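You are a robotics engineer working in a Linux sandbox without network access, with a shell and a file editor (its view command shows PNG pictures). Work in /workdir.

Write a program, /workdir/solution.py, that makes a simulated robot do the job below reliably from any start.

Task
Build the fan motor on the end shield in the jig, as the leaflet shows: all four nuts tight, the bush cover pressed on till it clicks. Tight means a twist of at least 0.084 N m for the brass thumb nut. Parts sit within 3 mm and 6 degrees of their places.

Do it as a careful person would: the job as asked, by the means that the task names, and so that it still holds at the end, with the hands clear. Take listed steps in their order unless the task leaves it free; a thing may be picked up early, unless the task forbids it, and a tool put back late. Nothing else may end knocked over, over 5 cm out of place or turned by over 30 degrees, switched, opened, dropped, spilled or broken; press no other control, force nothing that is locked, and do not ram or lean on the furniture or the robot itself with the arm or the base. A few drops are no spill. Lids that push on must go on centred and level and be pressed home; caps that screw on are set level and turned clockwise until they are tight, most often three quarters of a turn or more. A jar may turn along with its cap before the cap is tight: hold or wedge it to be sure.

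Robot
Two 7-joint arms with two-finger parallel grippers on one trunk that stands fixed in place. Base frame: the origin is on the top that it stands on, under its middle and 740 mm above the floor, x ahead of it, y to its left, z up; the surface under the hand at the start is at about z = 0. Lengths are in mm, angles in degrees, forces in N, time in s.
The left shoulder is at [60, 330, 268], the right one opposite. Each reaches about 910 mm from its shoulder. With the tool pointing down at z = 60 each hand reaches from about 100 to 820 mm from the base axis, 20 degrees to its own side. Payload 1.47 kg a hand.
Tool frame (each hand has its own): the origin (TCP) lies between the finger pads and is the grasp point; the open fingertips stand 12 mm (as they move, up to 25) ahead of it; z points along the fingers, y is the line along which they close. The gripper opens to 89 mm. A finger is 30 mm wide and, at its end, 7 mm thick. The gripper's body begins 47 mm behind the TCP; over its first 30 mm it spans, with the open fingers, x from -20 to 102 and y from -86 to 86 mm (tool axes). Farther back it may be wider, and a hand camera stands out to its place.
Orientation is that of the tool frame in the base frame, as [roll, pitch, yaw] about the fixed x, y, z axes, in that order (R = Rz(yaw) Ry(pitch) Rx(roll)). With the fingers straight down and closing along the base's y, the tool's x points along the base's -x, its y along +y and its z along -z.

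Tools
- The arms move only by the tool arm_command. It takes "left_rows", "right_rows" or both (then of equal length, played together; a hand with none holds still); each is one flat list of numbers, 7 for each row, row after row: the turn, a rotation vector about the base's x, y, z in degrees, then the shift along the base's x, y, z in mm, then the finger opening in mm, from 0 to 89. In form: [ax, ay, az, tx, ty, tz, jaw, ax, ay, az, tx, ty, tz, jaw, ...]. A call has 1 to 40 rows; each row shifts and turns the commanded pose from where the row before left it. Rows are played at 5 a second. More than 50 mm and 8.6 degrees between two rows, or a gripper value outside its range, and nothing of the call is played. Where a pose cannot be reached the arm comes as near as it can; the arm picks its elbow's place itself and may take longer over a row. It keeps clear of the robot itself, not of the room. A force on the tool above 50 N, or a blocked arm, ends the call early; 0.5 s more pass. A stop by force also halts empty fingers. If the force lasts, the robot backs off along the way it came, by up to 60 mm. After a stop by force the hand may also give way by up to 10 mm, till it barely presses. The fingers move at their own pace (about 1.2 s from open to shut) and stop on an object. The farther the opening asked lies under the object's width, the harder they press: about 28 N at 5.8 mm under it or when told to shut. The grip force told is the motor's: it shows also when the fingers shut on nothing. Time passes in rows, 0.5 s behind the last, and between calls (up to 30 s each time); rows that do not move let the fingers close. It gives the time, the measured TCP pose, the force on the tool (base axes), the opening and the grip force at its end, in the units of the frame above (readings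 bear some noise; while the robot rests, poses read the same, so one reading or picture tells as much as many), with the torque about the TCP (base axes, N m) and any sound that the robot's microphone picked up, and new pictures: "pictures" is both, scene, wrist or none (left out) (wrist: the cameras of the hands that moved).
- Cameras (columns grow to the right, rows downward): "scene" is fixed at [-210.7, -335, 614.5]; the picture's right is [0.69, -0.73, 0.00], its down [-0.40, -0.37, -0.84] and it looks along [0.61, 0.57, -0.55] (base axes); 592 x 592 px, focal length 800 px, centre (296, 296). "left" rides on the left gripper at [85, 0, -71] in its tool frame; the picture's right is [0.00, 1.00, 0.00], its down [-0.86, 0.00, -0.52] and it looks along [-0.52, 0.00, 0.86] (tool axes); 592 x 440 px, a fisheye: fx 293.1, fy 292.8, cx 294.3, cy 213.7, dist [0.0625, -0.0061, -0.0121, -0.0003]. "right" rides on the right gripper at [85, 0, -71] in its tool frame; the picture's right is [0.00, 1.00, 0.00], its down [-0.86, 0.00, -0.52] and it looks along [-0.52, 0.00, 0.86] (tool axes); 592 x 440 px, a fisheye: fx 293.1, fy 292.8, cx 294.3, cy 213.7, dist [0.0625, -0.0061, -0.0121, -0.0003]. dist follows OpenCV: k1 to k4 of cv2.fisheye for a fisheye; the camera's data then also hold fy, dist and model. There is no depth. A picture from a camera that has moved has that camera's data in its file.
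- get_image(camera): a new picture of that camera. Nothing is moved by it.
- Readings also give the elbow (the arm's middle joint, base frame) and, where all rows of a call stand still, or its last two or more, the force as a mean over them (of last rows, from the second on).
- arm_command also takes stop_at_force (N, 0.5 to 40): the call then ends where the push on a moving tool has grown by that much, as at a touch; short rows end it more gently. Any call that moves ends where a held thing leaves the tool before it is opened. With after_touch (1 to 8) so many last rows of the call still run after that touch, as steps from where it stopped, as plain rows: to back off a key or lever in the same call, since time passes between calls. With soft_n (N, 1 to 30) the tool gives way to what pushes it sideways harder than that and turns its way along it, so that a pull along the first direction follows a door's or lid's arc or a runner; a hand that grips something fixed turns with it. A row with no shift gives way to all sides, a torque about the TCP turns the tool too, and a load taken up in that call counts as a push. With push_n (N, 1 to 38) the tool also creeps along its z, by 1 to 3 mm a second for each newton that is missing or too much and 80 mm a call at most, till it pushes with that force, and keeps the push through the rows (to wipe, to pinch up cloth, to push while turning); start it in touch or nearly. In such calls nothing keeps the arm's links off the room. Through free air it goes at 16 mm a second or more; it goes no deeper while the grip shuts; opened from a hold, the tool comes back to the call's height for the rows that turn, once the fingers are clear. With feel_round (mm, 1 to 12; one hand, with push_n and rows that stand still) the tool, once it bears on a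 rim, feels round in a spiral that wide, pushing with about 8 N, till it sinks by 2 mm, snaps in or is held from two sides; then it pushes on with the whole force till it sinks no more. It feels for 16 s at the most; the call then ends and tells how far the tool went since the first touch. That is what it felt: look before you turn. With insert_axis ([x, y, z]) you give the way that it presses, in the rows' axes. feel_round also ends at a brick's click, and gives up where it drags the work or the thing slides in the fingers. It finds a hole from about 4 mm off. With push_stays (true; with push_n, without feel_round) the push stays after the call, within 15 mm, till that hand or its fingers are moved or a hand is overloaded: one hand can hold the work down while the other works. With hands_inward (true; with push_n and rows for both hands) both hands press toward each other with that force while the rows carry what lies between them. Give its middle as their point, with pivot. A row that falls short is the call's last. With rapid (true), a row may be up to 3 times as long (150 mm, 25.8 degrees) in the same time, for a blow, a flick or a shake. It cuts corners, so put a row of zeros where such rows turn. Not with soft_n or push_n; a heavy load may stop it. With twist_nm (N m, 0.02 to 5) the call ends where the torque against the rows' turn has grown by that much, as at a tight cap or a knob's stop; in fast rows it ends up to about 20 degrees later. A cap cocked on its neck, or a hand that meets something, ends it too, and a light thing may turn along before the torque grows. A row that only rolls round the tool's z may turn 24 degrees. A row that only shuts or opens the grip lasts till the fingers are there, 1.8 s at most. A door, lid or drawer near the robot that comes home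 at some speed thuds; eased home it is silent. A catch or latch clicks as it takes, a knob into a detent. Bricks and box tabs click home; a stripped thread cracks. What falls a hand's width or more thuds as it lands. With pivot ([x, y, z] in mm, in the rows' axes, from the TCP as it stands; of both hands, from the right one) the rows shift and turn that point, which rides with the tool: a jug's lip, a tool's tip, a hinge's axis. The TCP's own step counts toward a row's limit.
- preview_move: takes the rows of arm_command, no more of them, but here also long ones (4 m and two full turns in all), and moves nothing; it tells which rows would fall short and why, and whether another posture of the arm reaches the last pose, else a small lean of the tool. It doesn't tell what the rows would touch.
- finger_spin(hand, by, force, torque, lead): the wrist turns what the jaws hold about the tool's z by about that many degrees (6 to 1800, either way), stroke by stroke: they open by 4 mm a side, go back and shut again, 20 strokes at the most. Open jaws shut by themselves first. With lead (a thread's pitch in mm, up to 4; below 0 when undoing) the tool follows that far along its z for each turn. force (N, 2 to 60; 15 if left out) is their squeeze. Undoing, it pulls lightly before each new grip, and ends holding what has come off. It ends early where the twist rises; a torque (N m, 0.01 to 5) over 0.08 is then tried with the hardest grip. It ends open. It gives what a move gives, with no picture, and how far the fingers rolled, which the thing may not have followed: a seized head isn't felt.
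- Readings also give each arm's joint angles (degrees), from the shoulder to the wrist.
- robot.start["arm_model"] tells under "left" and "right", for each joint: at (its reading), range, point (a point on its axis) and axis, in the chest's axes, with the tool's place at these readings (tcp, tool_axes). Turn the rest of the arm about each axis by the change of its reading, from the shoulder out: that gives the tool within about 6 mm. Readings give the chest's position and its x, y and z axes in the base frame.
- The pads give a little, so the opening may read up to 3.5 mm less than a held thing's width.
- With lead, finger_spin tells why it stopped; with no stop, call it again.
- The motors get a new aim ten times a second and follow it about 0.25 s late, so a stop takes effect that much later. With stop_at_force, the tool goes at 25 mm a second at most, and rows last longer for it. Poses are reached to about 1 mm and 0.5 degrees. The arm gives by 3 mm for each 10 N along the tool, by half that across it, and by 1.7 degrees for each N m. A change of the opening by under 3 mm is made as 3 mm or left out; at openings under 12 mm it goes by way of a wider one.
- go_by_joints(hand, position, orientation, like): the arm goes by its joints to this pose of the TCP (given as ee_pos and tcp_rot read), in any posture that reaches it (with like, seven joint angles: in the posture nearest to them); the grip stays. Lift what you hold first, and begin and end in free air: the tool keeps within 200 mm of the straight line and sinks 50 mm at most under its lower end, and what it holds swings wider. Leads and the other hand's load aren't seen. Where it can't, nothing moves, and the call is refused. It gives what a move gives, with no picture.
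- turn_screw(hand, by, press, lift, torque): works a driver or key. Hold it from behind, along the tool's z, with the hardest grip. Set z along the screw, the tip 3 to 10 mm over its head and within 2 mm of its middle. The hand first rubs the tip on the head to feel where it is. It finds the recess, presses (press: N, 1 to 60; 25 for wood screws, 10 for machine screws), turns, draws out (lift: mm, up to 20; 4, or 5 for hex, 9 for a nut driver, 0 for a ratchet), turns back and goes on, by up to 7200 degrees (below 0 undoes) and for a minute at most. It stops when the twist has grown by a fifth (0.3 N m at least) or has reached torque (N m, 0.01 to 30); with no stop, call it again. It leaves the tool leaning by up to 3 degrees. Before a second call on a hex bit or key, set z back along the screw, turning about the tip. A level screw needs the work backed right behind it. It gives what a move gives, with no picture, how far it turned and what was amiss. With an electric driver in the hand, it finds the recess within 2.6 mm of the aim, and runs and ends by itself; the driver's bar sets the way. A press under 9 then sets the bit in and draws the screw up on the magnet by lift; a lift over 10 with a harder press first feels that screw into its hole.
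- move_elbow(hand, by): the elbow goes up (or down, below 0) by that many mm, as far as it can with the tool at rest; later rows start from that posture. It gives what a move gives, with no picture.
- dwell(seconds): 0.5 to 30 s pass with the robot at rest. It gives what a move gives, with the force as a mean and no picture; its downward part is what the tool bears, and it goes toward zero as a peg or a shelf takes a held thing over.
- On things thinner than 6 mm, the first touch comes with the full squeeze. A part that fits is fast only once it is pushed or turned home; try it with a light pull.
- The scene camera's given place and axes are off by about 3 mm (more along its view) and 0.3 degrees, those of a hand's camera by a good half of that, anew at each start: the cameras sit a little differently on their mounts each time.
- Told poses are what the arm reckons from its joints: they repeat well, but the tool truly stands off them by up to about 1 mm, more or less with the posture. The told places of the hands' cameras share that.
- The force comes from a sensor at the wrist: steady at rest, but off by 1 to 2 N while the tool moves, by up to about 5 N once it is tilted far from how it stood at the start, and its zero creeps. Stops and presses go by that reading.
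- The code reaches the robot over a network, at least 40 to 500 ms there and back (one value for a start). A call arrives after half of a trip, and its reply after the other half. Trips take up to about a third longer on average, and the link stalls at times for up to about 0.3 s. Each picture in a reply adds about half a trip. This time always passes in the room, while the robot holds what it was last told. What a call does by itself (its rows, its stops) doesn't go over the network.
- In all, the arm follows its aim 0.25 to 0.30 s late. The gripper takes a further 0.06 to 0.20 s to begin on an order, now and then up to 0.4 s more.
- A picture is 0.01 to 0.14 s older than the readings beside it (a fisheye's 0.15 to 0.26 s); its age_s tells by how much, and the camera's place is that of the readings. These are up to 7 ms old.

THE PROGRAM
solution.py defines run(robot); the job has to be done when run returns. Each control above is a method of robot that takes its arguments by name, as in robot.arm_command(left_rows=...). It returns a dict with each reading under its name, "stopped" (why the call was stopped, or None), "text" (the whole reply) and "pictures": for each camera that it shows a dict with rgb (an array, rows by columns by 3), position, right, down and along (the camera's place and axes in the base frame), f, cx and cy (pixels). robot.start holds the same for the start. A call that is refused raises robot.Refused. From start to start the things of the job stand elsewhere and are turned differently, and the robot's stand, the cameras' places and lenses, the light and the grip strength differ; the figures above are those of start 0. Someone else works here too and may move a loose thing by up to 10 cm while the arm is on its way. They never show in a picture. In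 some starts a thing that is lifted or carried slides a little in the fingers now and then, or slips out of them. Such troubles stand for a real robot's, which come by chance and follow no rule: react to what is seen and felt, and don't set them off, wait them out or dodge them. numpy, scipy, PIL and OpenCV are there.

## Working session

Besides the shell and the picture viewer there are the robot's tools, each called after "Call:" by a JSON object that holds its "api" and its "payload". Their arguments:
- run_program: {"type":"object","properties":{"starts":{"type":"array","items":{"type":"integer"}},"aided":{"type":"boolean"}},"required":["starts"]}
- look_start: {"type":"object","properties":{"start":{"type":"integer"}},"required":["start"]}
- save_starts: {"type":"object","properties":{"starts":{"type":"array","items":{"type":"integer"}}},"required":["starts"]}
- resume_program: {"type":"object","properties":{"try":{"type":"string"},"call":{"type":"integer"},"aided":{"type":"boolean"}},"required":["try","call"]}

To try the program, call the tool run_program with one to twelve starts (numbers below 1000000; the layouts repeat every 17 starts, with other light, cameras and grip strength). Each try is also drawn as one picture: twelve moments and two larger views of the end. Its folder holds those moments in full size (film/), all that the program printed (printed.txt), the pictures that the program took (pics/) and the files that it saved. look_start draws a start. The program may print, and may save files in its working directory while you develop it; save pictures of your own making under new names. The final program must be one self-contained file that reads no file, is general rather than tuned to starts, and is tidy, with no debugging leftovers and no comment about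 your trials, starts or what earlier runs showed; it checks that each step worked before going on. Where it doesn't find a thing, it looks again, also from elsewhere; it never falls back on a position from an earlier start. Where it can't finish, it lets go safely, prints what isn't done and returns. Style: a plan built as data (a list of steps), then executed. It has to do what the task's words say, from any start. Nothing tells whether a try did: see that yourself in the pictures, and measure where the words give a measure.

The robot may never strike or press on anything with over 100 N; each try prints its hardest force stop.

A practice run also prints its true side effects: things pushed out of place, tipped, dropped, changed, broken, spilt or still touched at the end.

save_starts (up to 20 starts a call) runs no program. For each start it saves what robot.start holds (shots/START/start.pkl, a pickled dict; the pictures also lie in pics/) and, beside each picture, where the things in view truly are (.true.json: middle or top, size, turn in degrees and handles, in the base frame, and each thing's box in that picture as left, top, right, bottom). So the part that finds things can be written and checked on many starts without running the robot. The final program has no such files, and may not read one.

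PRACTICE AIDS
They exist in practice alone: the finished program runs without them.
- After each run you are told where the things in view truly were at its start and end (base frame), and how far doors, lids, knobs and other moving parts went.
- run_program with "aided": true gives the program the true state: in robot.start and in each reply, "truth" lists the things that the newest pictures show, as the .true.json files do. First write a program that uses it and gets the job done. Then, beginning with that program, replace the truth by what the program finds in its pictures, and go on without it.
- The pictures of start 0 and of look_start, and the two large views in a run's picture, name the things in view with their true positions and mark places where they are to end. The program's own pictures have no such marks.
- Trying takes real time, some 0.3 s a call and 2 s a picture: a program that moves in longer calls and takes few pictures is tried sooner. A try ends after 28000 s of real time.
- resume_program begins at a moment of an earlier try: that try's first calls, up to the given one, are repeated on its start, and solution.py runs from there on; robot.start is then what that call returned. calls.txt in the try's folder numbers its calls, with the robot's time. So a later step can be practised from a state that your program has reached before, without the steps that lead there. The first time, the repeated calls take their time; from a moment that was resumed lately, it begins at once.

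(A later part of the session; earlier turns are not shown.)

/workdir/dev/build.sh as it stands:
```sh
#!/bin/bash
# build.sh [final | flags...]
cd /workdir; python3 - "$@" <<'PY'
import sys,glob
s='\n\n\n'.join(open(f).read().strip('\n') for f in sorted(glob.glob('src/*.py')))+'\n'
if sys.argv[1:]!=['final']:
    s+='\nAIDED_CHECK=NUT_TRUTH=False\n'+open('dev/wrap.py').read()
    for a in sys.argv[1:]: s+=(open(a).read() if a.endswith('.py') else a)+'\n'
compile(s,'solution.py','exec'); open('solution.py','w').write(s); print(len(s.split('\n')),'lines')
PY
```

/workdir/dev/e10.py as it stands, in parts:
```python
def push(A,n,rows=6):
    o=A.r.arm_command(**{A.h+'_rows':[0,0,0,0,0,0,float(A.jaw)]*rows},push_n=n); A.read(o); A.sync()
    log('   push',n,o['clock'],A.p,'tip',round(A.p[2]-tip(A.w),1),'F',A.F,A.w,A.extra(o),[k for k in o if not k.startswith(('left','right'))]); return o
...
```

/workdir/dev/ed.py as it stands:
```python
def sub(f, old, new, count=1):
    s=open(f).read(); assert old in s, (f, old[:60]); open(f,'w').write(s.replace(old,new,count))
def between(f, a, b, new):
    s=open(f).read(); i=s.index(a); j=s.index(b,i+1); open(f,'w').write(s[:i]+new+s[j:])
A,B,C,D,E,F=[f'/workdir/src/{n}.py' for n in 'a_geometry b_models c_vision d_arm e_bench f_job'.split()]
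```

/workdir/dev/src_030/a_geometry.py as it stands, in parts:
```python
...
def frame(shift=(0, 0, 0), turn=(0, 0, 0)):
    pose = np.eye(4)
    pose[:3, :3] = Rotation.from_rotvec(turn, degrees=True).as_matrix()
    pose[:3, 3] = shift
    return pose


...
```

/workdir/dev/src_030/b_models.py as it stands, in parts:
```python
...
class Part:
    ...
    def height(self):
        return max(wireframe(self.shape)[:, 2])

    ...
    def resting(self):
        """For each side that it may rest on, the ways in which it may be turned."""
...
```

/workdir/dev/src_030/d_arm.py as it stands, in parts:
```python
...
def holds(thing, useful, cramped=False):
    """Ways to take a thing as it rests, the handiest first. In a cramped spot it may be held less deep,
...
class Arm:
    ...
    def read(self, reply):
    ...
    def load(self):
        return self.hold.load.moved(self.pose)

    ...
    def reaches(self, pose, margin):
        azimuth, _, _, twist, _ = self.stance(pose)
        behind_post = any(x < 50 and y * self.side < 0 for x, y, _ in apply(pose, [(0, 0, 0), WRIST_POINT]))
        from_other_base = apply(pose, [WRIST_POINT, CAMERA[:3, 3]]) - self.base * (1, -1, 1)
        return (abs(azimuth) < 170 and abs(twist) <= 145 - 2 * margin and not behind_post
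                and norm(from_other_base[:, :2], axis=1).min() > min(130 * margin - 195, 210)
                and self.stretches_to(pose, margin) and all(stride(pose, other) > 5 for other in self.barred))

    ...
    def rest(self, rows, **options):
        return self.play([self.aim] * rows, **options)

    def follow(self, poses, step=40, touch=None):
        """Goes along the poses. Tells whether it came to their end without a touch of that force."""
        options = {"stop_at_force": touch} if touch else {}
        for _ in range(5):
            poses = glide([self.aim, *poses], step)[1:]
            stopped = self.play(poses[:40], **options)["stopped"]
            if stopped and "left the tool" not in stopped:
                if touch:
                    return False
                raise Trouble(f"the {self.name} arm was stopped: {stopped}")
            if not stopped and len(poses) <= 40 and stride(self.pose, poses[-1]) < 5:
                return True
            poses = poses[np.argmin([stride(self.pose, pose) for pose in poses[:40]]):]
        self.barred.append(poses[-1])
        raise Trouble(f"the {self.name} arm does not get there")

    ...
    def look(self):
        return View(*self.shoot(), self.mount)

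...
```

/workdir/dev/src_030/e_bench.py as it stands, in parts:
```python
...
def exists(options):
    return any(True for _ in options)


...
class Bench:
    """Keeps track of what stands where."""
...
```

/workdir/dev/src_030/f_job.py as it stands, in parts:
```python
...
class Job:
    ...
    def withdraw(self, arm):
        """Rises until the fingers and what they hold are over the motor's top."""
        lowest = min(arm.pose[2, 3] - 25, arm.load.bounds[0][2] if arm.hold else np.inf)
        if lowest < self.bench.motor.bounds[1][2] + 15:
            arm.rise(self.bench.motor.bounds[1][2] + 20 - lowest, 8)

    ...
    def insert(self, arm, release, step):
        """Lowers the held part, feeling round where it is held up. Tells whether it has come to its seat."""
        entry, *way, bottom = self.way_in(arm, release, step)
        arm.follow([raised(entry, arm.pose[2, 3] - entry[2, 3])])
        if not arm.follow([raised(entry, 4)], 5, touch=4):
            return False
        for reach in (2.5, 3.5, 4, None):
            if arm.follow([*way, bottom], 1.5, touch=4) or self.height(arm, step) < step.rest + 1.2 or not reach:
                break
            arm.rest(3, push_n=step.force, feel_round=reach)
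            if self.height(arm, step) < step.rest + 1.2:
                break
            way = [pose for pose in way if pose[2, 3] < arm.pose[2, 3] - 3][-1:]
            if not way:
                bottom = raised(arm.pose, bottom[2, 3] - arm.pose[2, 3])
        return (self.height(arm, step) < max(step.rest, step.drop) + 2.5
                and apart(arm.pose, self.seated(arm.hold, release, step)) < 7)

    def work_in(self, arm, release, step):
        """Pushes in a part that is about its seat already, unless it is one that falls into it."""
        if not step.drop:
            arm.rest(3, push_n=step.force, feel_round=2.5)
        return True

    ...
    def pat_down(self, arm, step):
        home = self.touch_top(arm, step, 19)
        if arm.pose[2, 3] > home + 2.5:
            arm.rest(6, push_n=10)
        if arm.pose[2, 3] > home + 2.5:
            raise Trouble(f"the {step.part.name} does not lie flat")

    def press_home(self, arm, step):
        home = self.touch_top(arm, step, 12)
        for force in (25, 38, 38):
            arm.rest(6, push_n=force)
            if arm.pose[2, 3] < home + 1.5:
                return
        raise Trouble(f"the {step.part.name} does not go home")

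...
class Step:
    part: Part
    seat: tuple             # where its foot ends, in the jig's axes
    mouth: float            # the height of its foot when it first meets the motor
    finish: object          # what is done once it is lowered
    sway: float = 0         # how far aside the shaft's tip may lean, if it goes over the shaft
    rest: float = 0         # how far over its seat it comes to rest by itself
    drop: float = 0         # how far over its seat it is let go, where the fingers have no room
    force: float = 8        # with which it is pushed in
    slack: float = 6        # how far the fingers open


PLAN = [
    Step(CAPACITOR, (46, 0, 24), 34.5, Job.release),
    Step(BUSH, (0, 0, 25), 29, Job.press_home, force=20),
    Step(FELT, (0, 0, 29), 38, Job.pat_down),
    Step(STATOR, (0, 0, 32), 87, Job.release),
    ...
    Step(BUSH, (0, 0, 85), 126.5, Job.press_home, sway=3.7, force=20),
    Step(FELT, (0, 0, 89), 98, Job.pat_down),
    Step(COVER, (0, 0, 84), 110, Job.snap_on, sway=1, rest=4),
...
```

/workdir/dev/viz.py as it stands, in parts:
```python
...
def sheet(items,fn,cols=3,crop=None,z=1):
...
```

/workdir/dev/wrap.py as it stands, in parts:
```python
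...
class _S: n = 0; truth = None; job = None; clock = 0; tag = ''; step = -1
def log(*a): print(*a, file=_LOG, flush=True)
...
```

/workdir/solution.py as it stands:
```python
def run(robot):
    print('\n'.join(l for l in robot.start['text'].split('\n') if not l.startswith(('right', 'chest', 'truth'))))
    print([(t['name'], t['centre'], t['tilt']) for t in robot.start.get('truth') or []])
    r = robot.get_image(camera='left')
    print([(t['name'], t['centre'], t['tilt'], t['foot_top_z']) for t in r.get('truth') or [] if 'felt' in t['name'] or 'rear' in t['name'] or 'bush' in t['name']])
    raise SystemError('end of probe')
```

```bash
cd /workdir; python3 - <<'EOF'
exec(open('/workdir/dev/ed.py').read())
sub(F,'''        for reach in (2.5, 3.5, 4, None):
            if arm.follow([*way, bottom], 1.5, touch=4) or self.height(arm, step) < step.rest + 1.2 or not reach:
                break
            arm.rest(3, push_n=step.force, feel_round=reach)
''','''        for reach in (*step.reaches, None):
            if arm.follow([*way, bottom], 1.5, touch=4) or self.height(arm, step) < step.rest + 1.2 or reach is None:
                break
            arm.push(step.force, reach)
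''')
sub(F,'''            arm.rest(3, push_n=step.force, feel_round=2.5)
''','''            arm.push(step.force, step.reaches[0])
''')
sub(F,"arm.rest(6, push_n=10)","arm.push(10)")
sub(F,"arm.rest(6, push_n=force)","arm.push(force)",2)
sub(D,'''    def follow(self, poses, step=40, touch=None):''','''    def push(self, force, reach=0):
        """Pushes along the tool, feeling round for a hole within that reach."""
        if reach:
            self.rest(3, push_n=force, feel_round=reach)
        else:
            self.rest(6, push_n=force)

    def follow(self, poses, step=40, touch=None):''')
sub(F,'''    slack: float = 6        # how far the fingers open

''','''    slack: float = 6        # how far the fingers open
    reaches: tuple = (2.5, 3.5, 4)      # how far round it is felt for its seat, push by push


STRAIGHT_FIRST = (0, 0, 2.5)            # feeling round may pinch a felt ring to its bush
''')
sub(F,"Step(FELT, (0, 0, 29), 38, Job.pat_down),","Step(FELT, (0, 0, 29), 38, Job.pat_down, reaches=STRAIGHT_FIRST),")
sub(F,"Step(FELT, (0, 0, 89), 98, Job.pat_down),","Step(FELT, (0, 0, 89), 98, Job.pat_down, reaches=STRAIGHT_FIRST),")
EOF
awk 'length>120' src/*.py; diff -r src dev/src_030
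cat > dev/probe7.py <<'EOF'
def _show(arm, tag):
    arm.look(); log(tag, [(x['name'][:5], x['centre'], x['tilt'], x['foot_top_z']) for x in _S.truth if x['name'][:4] in ('felt', 'bron', 'box ') and norm(np.subtract(x['centre'][:2], (328, 186))) < 60])
def _run(robot):
    job = Job(robot); arm = job.left; step = PLAN[2]; jig = frame((328.3, 186.2, 0), (0, 0, -45))
    job.bench = Bench(job.arms, jig, jig @ frame((225, -28, 0)), [s.part for s in PLAN])
    arm.jaw = 24.6; hold = holds(FELT.resting()[0][0], True)[0]; arm.hold = replace(hold, width=26.8)
    _show(arm, 'BEFORE'); arm.push(step.force, step.reaches[0]); log('height', job.height(arm, step)); _show(arm, 'PUSHED')
    job.pat_down(arm, step); _show(arm, 'PATTED'); job.withdraw(arm); _show(arm, 'CLEAR')
_wrapped = run
def run(robot):
    _wrapped(robot)
    raise SystemError('end of probe')
EOF
dev/build.sh dev/probe7.py
```

```text
diff -r src/d_arm.py dev/src_030/d_arm.py
179,185d178
<     def push(self, force, reach=0):
<         """Pushes along the tool, feeling round for a hole within that reach."""
<         if reach:
<             self.rest(3, push_n=force, feel_round=reach)
<         else:
<             self.rest(6, push_n=force)
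< 
diff -r src/f_job.py dev/src_030/f_job.py
287,288c287,288
<         for reach in (*step.reaches, None):
<             if arm.follow([*way, bottom], 1.5, touch=4) or self.height(arm, step) < step.rest + 1.2 or reach is None:
---
>         for reach in (2.5, 3.5, 4, None):
>             if arm.follow([*way, bottom], 1.5, touch=4) or self.height(arm, step) < step.rest + 1.2 or not reach:
290c290
<             arm.push(step.force, reach)
---
>             arm.rest(3, push_n=step.force, feel_round=reach)
302c302
<             arm.push(step.force, step.reaches[0])
---
>             arm.rest(3, push_n=step.force, feel_round=2.5)
321c321
<             arm.push(10)
---
>             arm.rest(6, push_n=10)
328c328
<             arm.push(force)
---
>             arm.rest(6, push_n=force)
336c336
<             arm.push(force)
---
>             arm.rest(6, push_n=force)
410d409
<     reaches: tuple = (2.5, 3.5, 4)      # how far round it is felt for its seat, push by push
413,414d411
< STRAIGHT_FIRST = (0, 0, 2.5)            # feeling round may pinch a felt ring to its bush
< 
418c415
<     Step(FELT, (0, 0, 29), 38, Job.pat_down, reaches=STRAIGHT_FIRST),
---
>     Step(FELT, (0, 0, 29), 38, Job.pat_down),
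426c423
<     Step(FELT, (0, 0, 89), 98, Job.pat_down, reaches=STRAIGHT_FIRST),
---
>     Step(FELT, (0, 0, 89), 98, Job.pat_down),
1755 lines
```

Call:
{"api": "resume_program", "payload": {"try": "030_start691", "call": 139, "aided": true}}

```text
start 691: the program crashed; ended at 242 s after 11 calls; force stops 0; side effects: none; picture: runs/033_start691/film.png
truly, at the start (base frame, mm): bronze bush middle [422.0, 437.0, 7.0], turned -122.0 degrees; felt oil ring middle [607.0, 297.0, 23.0], turned -135.0 degrees; bronze bush middle [466.0, 262.0, 7.0], turned 128.0 degrees; felt oil ring middle [568.0, 258.0, 23.0], turned -135.0 degrees; wound stator middle [363.0, 394.0, 21.0], turned -122.0 degrees; cage rotor middle [307.0, 329.0, 50.0], turned 155.0 degrees; blue spacer middle [277.0, 94.0, 6.0], turned -139.0 degrees; red fibre washer middle [530.0, 219.0, 22.0], turned -135.0 degrees; front end shield middle [245.0, -11.0, 13.0], turned -89.0 degrees; white shaft collar middle [200.0, -79.0, 8.0], turned -126.0 degrees; box capacitor middle [108.0, 46.0, 16.0], turned 52.0 degrees; brass thumb nut middle [376.0, 60.0, 7.0], turned -73.0 degrees; brass thumb nut middle [283.0, 53.0, 7.0], turned -169.0 degrees; brass thumb nut middle [436.0, 206.0, 7.0], turned 58.0 degrees; brass thumb nut middle [114.0, -95.0, 7.0], turned 122.0 degrees; black bush cover middle [185.0, 204.0, 8.0], turned 23.0 degrees
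truly, at the end (base frame, mm): bronze bush middle [422.0, 437.0, 7.0], turned -122.0 degrees; felt oil ring middle [607.0, 297.0, 23.0], turned -135.0 degrees; bronze bush middle [328.0, 186.0, 31.0], turned 99.0 degrees; felt oil ring middle [327.0, 186.0, 32.0], turned -165.0 degrees; wound stator middle [363.0, 394.0, 21.0], turned -122.0 degrees; cage rotor middle [307.0, 329.0, 50.0], turned 155.0 degrees; blue spacer middle [277.0, 94.0, 6.0], turned -139.0 degrees; red fibre washer middle [530.0, 219.0, 22.0], turned -135.0 degrees; front end shield middle [245.0, -11.0, 13.0], turned -89.0 degrees; white shaft collar middle [200.0, -79.0, 8.0], turned -126.0 degrees; box capacitor middle [360.0, 155.0, 40.0], turned 45.0 degrees; brass thumb nut middle [376.0, 60.0, 7.0], turned -73.0 degrees; brass thumb nut middle [283.0, 53.0, 7.0], turned -169.0 degrees; brass thumb nut middle [436.0, 206.0, 7.0], turned 58.0 degrees; brass thumb nut middle [114.0, -95.0, 7.0], turned 122.0 degrees; black bush cover middle [185.0, 204.0, 8.0], turned 23.0 degrees
Traceback (most recent call last):
  File "solution.py", line 1753, in run
    raise SystemError('end of probe')
SystemError: end of probe
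```

```bash
cd /workdir; cut -c1-260 runs/033_start691/log.txt
```

```text
  . 1 225s l 2r j25 picture=wrist [328.8 185.5  59.6] F [ 0.1 -0.1  0.1] w 25.2 1.7 e3/-3
BEFORE [('bronz', [328.0, 186.0, 31.0], 6, [24.0, 39.0]), ('felt ', [328.0, 186.0, 40.0], 1, [37.0, 43.0]), ('box c', [360.0, 155.0, 40.0], 0, [24.0, 55.0])]
  . 2 228s l 6r j25 push_n=8 [329.4 185.5  48.6] F [-2.2  0.  10.8] w 26.8 6.4 e3/-3
height -6.983677005952416
  . 3 229s l 2r j25 picture=wrist [329.4 185.5  48.6] F [-2.   0.1 10.5] w 26.8 18.1 e3/-3
PUSHED [('bronz', [328.0, 187.0, 31.0], 6, [24.0, 39.0]), ('felt ', [328.0, 187.0, 32.0], 0, [29.0, 35.0]), ('box c', [361.0, 155.0, 39.0], 0, [24.0, 55.0])]
  . 4 230s l 2r j25 [329.1 185.5  48.6] F [1.2 1.  3.1] w 26.8 16.9 e3/-3
  . 5 231s l 1r j33 [328.9 185.6  48.2] F [-0.2  0.7  3.1] w 32.8 0.2 e3/-3
  . 6 233s l 3r j33 [327.7 186.2  68.6] F [ 0.  -0.1 -0.2] w 33.3 0.2 e3/-4
  . 7 234s l 1r j19 [327.8 186.2  68.5] F [ 0.1  0.  -0.2] w 19.2 0.1 e3/-4
  . 8 237s l 12r j19 stop_at=4 [327.4 186.9  59.6] F [-0.4  0.2  2.2] w 19.2 0.6 e3/-3 TOUCH
  . 9 238s l 2r j19 picture=wrist [327.4 186.9  59.9] F [-0.6  0.5  2.6] w 19.2 0.1 e3/-3
PATTED [('bronz', [328.0, 186.0, 31.0], 6, [24.0, 39.0]), ('felt ', [327.0, 186.0, 32.0], 0, [29.0, 35.0]), ('box c', [360.0, 155.0, 40.0], 0, [24.0, 55.0])]
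  . 10 241s l 11r j19 [327.6 187.2 139.8] F [ 0.1 -0.1  0.2] w 19.2 0.0 e3/-6
  . 11 242s l 2r j19 picture=wrist [327.6 187.2 139.5] F [ 0.  -0.1 -0.1] w 19.2 0.0 e3/-6
CLEAR [('bronz', [328.0, 186.0, 31.0], 6, [24.0, 39.0]), ('felt ', [327.0, 186.0, 32.0], 0, [29.0, 35.0]), ('box c', [360.0, 155.0, 40.0], 0, [24.0, 55.0])]
END t 242 real 30
```

```bash
cd /workdir; cat > dev/t44.py <<'EOF'
import glob,pickle,numpy as np,os
def meta(d):
    with open(d+'/meta.pkl','rb') as f:
        while True:
            try: yield pickle.load(f)
            except Exception: return
for d in sorted(glob.glob('/workdir/runs/0[12]*_start*')):
    if not os.path.exists(d+'/meta.pkl') or int(d.split('/')[-1][:3])<17: continue
    out={}
    for m in meta(d):
        if m['kind']!='shot' or not m['truth'] or not m['state']: continue
        J=m['state']['jig']
        for x in m['truth']:
            if x['name']=='bronze bush' and np.hypot(*(np.array(x['centre'][:2])-J[:2,3]))<4 and x['centre'][2]<100:
                out[('R' if x['centre'][2]<50 else 'F',m['state']['step'])]=(x['tilt'],int(x['centre'][2]))
    if out: print(d.split('/')[-1],' '.join(f'{k[0]}{k[1]}:{v[0]}' for k,v in out.items()))
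EOF
python3 dev/t44.py; awk '/^STEP 1 /{f=1} /^STEP 2/{f=0} f' runs/026_start21/log.txt | tail -n 16 | cut -c1-200
```

```text
017_start52 R2:4 R3:4 R4:4 R5:2 R6:2 R7:2 R8:2 R9:2 R10:2 R11:1 R12:1 F13:4 R13:1 F14:3 R14:1 F15:3 R15:1 R16:1
017_start54 R2:0 R3:0 R4:0 R5:0 R6:0 R7:0 R8:0 R9:0 R10:0 R11:0 R12:0
017_start56 R2:5 R3:4 R4:4 R5:4 R6:4 R7:4 F13:0 F14:0 F15:0 F16:0
017_start6 R2:2 R3:1 R4:1 R5:0 R6:0 R7:0 R8:0 R9:0 R10:0 R11:0
017_start64 R2:0 R3:0 R4:0 R5:0 R6:0 R7:0 F13:1 F14:0 F15:0 F16:0
017_start65 R2:0 R3:1 R4:1 R5:0 R6:0 R7:0 R8:0 R9:0 R10:0 R11:0 R12:0 R13:0 F13:2 R14:0 F14:2 R15:0 F15:2 R16:0 F16:2
017_start68 R2:0 R3:0 R4:0 R5:0 R6:0 R7:1 R8:1 R9:0 R10:0 R11:0 R12:0 R13:0 F13:4 R14:0 F14:4 R15:0 F15:4 R16:0 F16:4
017_start70 R2:0 R3:0 R4:0 R5:0 R6:0 R7:0 R8:0 R9:0 R10:0 R11:0 R12:0 R13:0 F13:2 R14:0 F14:2 R15:0 F15:2 R16:0 F16:2
017_start77 R2:3 R3:3 R4:3 R5:0 R6:0 R7:0 R8:0 R9:0 R10:0 R11:0 R12:0 F13:4 R13:0 F14:4 R14:0 F15:3 R15:0 F16:3 R16:0
017_start79 R2:4 R3:4 R4:4 R5:4 R6:4 R7:4 R8:4 R9:3 R10:3 R11:3 R12:2 F13:0 R13:1 F14:0 R14:1 F15:0 R15:1 F16:1 R16:1
017_start84 R2:9 R3:0 R4:0 R5:0 R6:0 R7:1 R8:1 R9:1 R10:0 R11:0 R12:0 F13:4 R13:0 F14:4 R14:0 F15:3 R15:0 F16:3 R16:0
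020_start100 R2:2 R3:2 R4:2 R5:2 R6:2 R7:2 R8:2
020_start101 R2:3 R3:3 R4:3 R5:3 R6:3 R7:3 R8:3 R9:3 R10:2 R11:2 R12:2 R13:2 F13:1 R14:2 F14:0 R15:2 F15:0 R16:2 F16:0
020_start105 R2:0 R3:0 R4:0 R5:0 R6:0 R7:0 R8:0 R9:0 R10:0 R11:0 R12:0 F13:3 R13:0 F14:3 R14:0 F15:3 R15:0 F16:3 R16:0
020_start108 R2:4 R3:4 R4:4 R5:1 R6:1 R7:1 R8:1 R9:1 R10:1 R11:1 R12:1 R13:0 F13:0 R14:0 F14:0 R15:0 F15:1 R16:0 F16:1
020_start117 R2:0 R3:0 R4:0 R5:0 R6:0 R7:0 R8:0 R9:0 R10:0 R11:0 R12:0 R13:0 F13:1 R14:0 F14:1 R15:0 F15:1 R16:0 F16:1
020_start86 R2:0 R3:0 R4:0 R5:0 R6:0 R7:0 R8:0 R9:0 R10:0 R11:0 R12:0 F13:4 R13:0 F14:3 R14:0 F15:3 R15:0 F16:3 R16:0
020_start88 R2:0 R3:0 R4:0 R5:0 R6:0 R7:0 R8:0 R9:0 R10:0 R11:0 R12:0 F13:3 R13:0 F14:1 R14:0 F15:1 R15:0 F16:1 R16:0
020_start91 R2:0 R3:0 R4:0 R5:0 R6:0 R7:0 R8:0 R9:0 R10:0 R11:0 R12:0 R13:0 F13:0 R14:0 F14:0 R15:0 F15:0 R16:0 F16:0
020_start92 R2:0 R3:0 R4:0 R5:0 R6:0 R7:0 R8:0 R9:0 R10:0 R11:0 R12:0 F13:0 R13:0 F14:1 R14:0 F15:1 R15:0 F16:1 R16:0
020_start96 R2:4 R3:4 R4:4 R5:2 R6:0
020_start97 R2:0 R3:0 R4:0 R5:0 R6:0 R7:0 R8:0 R9:0 R10:0 R11:0 R12:0 F13:0 R13:0 F14:0 R14:0 F15:0 R15:0 F16:0 R16:0
020_start98 R2:0 R3:1 R4:1 R5:1 R6:1 R7:1 R8:1 R9:0 R10:0 R11:0 R12:0
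023_start100 R2:5 R3:5 R4:5 R5:5 R6:5 R7:5
023_start56 R2:0 R3:0 R4:0 R5:0 R6:0 R7:0
023_start86 R2:0 R3:0 R4:0 R5:0 R6:0 R7:0
023_start91 R2:2 R3:2 R4:2 R5:2 R6:2 R7:2
023_start96 R2:2 R3:2 R4:2 R5:2 R6:2 R7:2
026_start17 R2:2 R3:2 R4:2 R5:1
026_start18 R2:0 R3:0 R4:0 R5:0
026_start19 R2:0 R3:0 R4:0
026_start20 R2:0 R3:0 R4:0 R5:1 R6:0
026_start21 R2:2 R3:2
026_start22 R2:0
026_start23 R2:0 R3:0 R4:0 R5:0
026_start24 R2:3 R3:3 R4:3 R5:3 R6:3 R7:3 R8:3
026_start26 R2:0 R3:0 R4:0
026_start27 R2:4 R3:4 R4:4 R5:4 R6:4 R7:4 R8:4 R9:3 R10:2 R11:2 R12:2 R13:2 F13:4 R14:2 F14:3 R15:2 F15:3
026_start29 R2:0 R3:0 R4:0 R5:0 R6:0 R7:0 R8:0 R9:0 R10:0 R11:0
026_start32 R2:6 R3:6 R4:6 R5:2 R6:2 R7:2 R8:2 R9:2 R10:2 R11:2
028_start0 R0:4
028_start3 R0:42 R1:2 R2:2
028_start351 R2:0 R3:0
028_start5 R2:0 R3:0
028_start7 R0:7
029_start0 R0:3 R1:0 R2:0
029_start7 R0:0
   fit bush share 0.65 [-0.   0.1  0.4] turn 0.0
 LOAD shift [0. 0. 0.] lean 0.0 bush@[315.1 199.  122. ] ax[0.0, -0.0, 1.0] yaw-135 TRUE [316.0, 199.0, 122.0] yaw 174.0 tilt 0 z [115.0, 128.0]
   fit 19 share 0.74 [-0.3 -0.2  0. ] turn 0.1
  . 100 158s l 1r j0 [327.3 186.3 147.2] F [-0.3  0.  -0.1] w 15.5 28.2 e1/-2
  . 101 162s l 17r j0 stop_at=4 [327.7 186.7  64.4] F [-0.2 -0.4 -0.1] w 15.5 27.1 e1/-1
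  . 102 164s l 8r j0 stop_at=4 [327.8 186.5  59.5] F [-0.1 -0.1  0.4] w 15.5 27.6 e1/-1 TOUCH
  . 103 171s l 3r j0 push_n=20 feel_ro=2.5 [327.9 188.4  56.4] F [-0.1 -0.4  0. ] w 15.5 27.6 e-0/0 the left tool went since the first touch: [-0.1, 1.7, -2.8] stopped in row 3 (left hand): it sank an
 INSERTED True height -0.9 off [-0.4  0.8 -0.9]
  . 104 171s l 1r j0 [328.1 188.4  56.4] F [-0.4 -0.1 -0.5] w 15.5 28.1 e-0/0
  . 105 172s l 1r j21 [328.2 188.3  56.4] F [-0.1 -0.2  0. ] w 21.5 0.1 e-0/0
  . 106 173s l 2r j21 [328.2 188.2  71.9] F [-0.3  0.  -0.3] w 21.5 0.1 e-0/0
  . 107 174s l 1r j12 [328.2 188.2  71.8] F [-0.2 -0.1 -0.2] w 11.5 0.1 e-0/1
  . 108 177s l 11r j12 stop_at=4 [328.3 188.2  62.4] F [-0.8  0.2  2.9] w 11.5 0.1 e-0/0
  . 109 179s l 6r j12 push_n=25 [329.2 188.   61.7] F [-7.8  5.4 24.3] w 12.6 1.6 e-0/0
  . 110 181s l 10r j12 [328.5 188.1 130.8] F [-0.2 -0.3 -0.3] w 11.5 0.1 e0/0
  . 111 182s l 2r j12 [328.9 187.8 139.8] F [-0.2 -0.3 -0.2] w 11.5 0.1 e0/1
```

```bash
cd /workdir; sed -n 95,130p runs/030_start691/calls.txt | awk '{printf "%s:%s:%s  ",$1,$2,substr($4,1,4)}'; python3 - <<'EOF'
import sys,cv2,numpy as np,json
sys.path.insert(0,'/workdir/dev'); from viz import sheet
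d='/workdir/runs/030_start691/pics/'
L=lambda f:(255*(cv2.imread(f)[...,::-1]/255.)**.7).astype(np.uint8)
import glob
it=[(n,L(d+f'{n}_left.png')) for n in (127,162,267)]+[('680',L('/workdir/runs/030_start680/pics/163_left.png')),('684',L('/workdir/runs/030_start684/pics/162_left.png')),('688',L('/workdir/runs/030_start688/pics/168_left.png'))]
sheet(it,'/workdir/dev/a.png',3,(260,120,330,190),5)
EOF
```

```text
95:155.3:go_b  96:157.2:arm_  97:158.6:prev  98:161.3:arm_  99:162.8:arm_  100:164.0:arm_  101:165.7:arm_  102:165.9:prev  103:166.9:arm_  104:168.5:go_b  105:169.6:arm_  106:170.7:arm_  107:174.7:arm_  108:176.8:arm_  109:183.3:arm_  110:184.2:arm_  111:185.8:arm_  112:186.8:arm_  113:187.9:arm_  114:190.6:arm_  115:192.5:arm_  116:193.5:arm_  117:196.2:arm_  118:196.4:prev  119:196.6:prev  120:197.8:arm_  121:198.0:prev  122:198.9:arm_  123:200.3:go_b  124:202.4:go_b  125:204.1:arm_  126:205.1:arm_  127:205.5:prev  128:208.2:arm_  129:209.4:arm_  130:210.7:arm_  
```

View /workdir/dev/a.png

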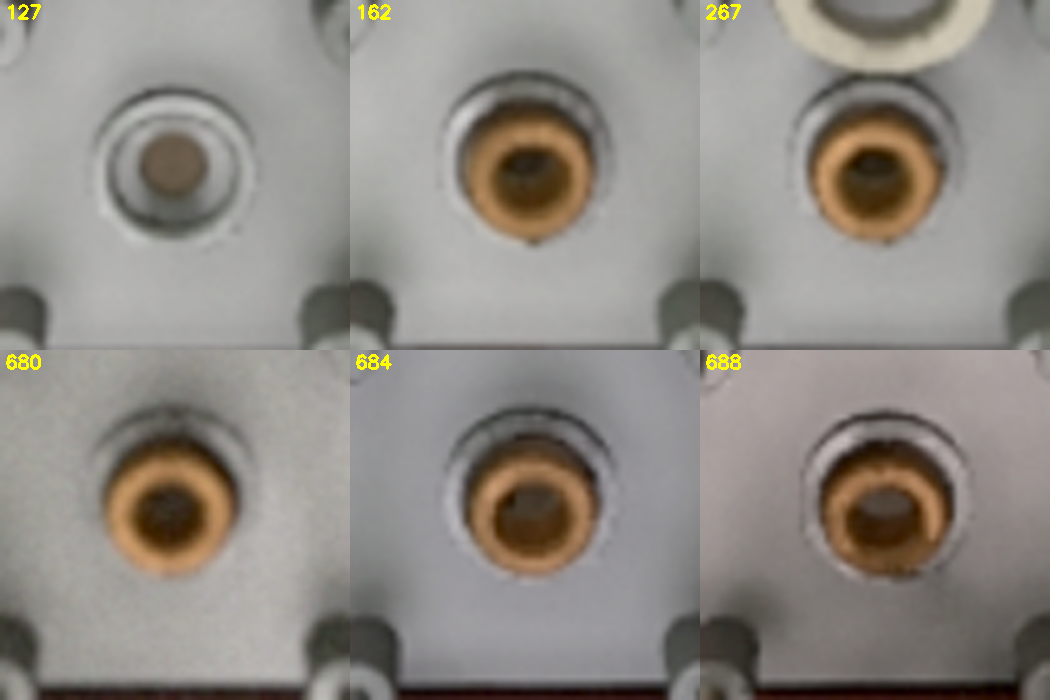

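```bash
cd /workdir; python3 - <<'EOF'
exec(open('/workdir/dev/ed.py').read())
sub(F,'''    reaches: tuple = (2.5, 3.5, 4)      # how far round it is felt for its seat, push by push


STRAIGHT_FIRST = (0, 0, 2.5)            # feeling round may pinch a felt ring to its bush

''','''    reaches: tuple = (2.5, 3.5, 4)      # how far the hand feels round for its seat, push by push


STRAIGHT_FIRST = (0, 0, 2.5)            # for a felt ring, which feeling round may pinch to its bush

''')
EOF
dev/build.sh final; tail -n 56 solution.py; awk 'length>120' solution.py; grep -n "open(\|pickle\|truth\|probe" solution.py; rm -rf dev/src_034; cp -r src dev/src_034; cp solution.py dev/solution_034.py; cd dev; timeout 60 python3 dry.py 12 2>&1 | tail -n 2 | cut -c1-300
```

```text
1638 lines
                    raise
                print(f"Trying again: {trouble}.")

    def leave(self):
        """Sets down what is still held, and parks the arms as far as they can be."""
        with suppress(*self.troubles):
            self.recover()
        for arm in self.arms:
            with suppress(*self.troubles):
                self.park(arm)


@dataclass(frozen=True)
class Step:
    part: Part
    seat: tuple             # where its foot ends, in the jig's axes
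    mouth: float            # the height of its foot when it first meets the motor
    finish: object          # what is done once it is lowered
    sway: float = 0         # how far aside the shaft's tip may lean, if it goes over the shaft
    rest: float = 0         # how far over its seat it comes to rest by itself
    drop: float = 0         # how far over its seat it is let go, where the fingers have no room
    force: float = 8        # with which it is pushed in
    slack: float = 6        # how far the fingers open
    reaches: tuple = (2.5, 3.5, 4)      # how far the hand feels round for its seat, push by push


STRAIGHT_FIRST = (0, 0, 2.5)            # for a felt ring, which feeling round may pinch to its bush

PLAN = [
    Step(CAPACITOR, (46, 0, 24), 34.5, Job.release),
    Step(BUSH, (0, 0, 25), 29, Job.press_home, force=20),
    Step(FELT, (0, 0, 29), 38, Job.pat_down, reaches=STRAIGHT_FIRST),
    Step(STATOR, (0, 0, 32), 87, Job.release),
    Step(ROTOR, (0, 0, 26.5), 73, Job.release, slack=10),
    Step(SPACER, (0, 0, 65), 126.5, Job.release, sway=3.7, drop=6),
    Step(WASHER, (0, 0, 77), 126.5, Job.release, sway=3.7),
    Step(FRONT_SHIELD, (0, 0, 64), 109.5, Job.release, sway=3.7),
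    *(Step(NUT, (*STUDS[stud], 84), 95, Job.screw_tight, rest=4.5) for stud in (0, 2, 1, 3)),
    Step(BUSH, (0, 0, 85), 126.5, Job.press_home, sway=3.7, force=20),
    Step(FELT, (0, 0, 89), 98, Job.pat_down, reaches=STRAIGHT_FIRST),
    Step(COVER, (0, 0, 84), 110, Job.snap_on, sway=1, rest=4),
    Step(COLLAR, (0, 0, 101), 126.5, Job.release, sway=1),
]


def run(robot):
    job, steps = Job(robot), list(PLAN)
    try:
        job.survey([step.part for step in steps])
        while steps:
            job.carry_out(steps[0])
            del steps[0]
    except (Impasse, *job.troubles) as trouble:
        print(f"Stopped: {trouble}. Not fitted: {', '.join(step.part.name for step in steps)}.")
    if all(arm.home is not None for arm in job.arms):
        job.leave()
L12 homes 45 -59 | stato l SHIFT [22, 143, 38, 37, -20]>[38, 276, 38, 0, -20] | bush l SHIFT [-32, 166, 29, -5, -10]>[-32, 290, 29, 43, -10] | cpu 7 rows 868 hops 113
```

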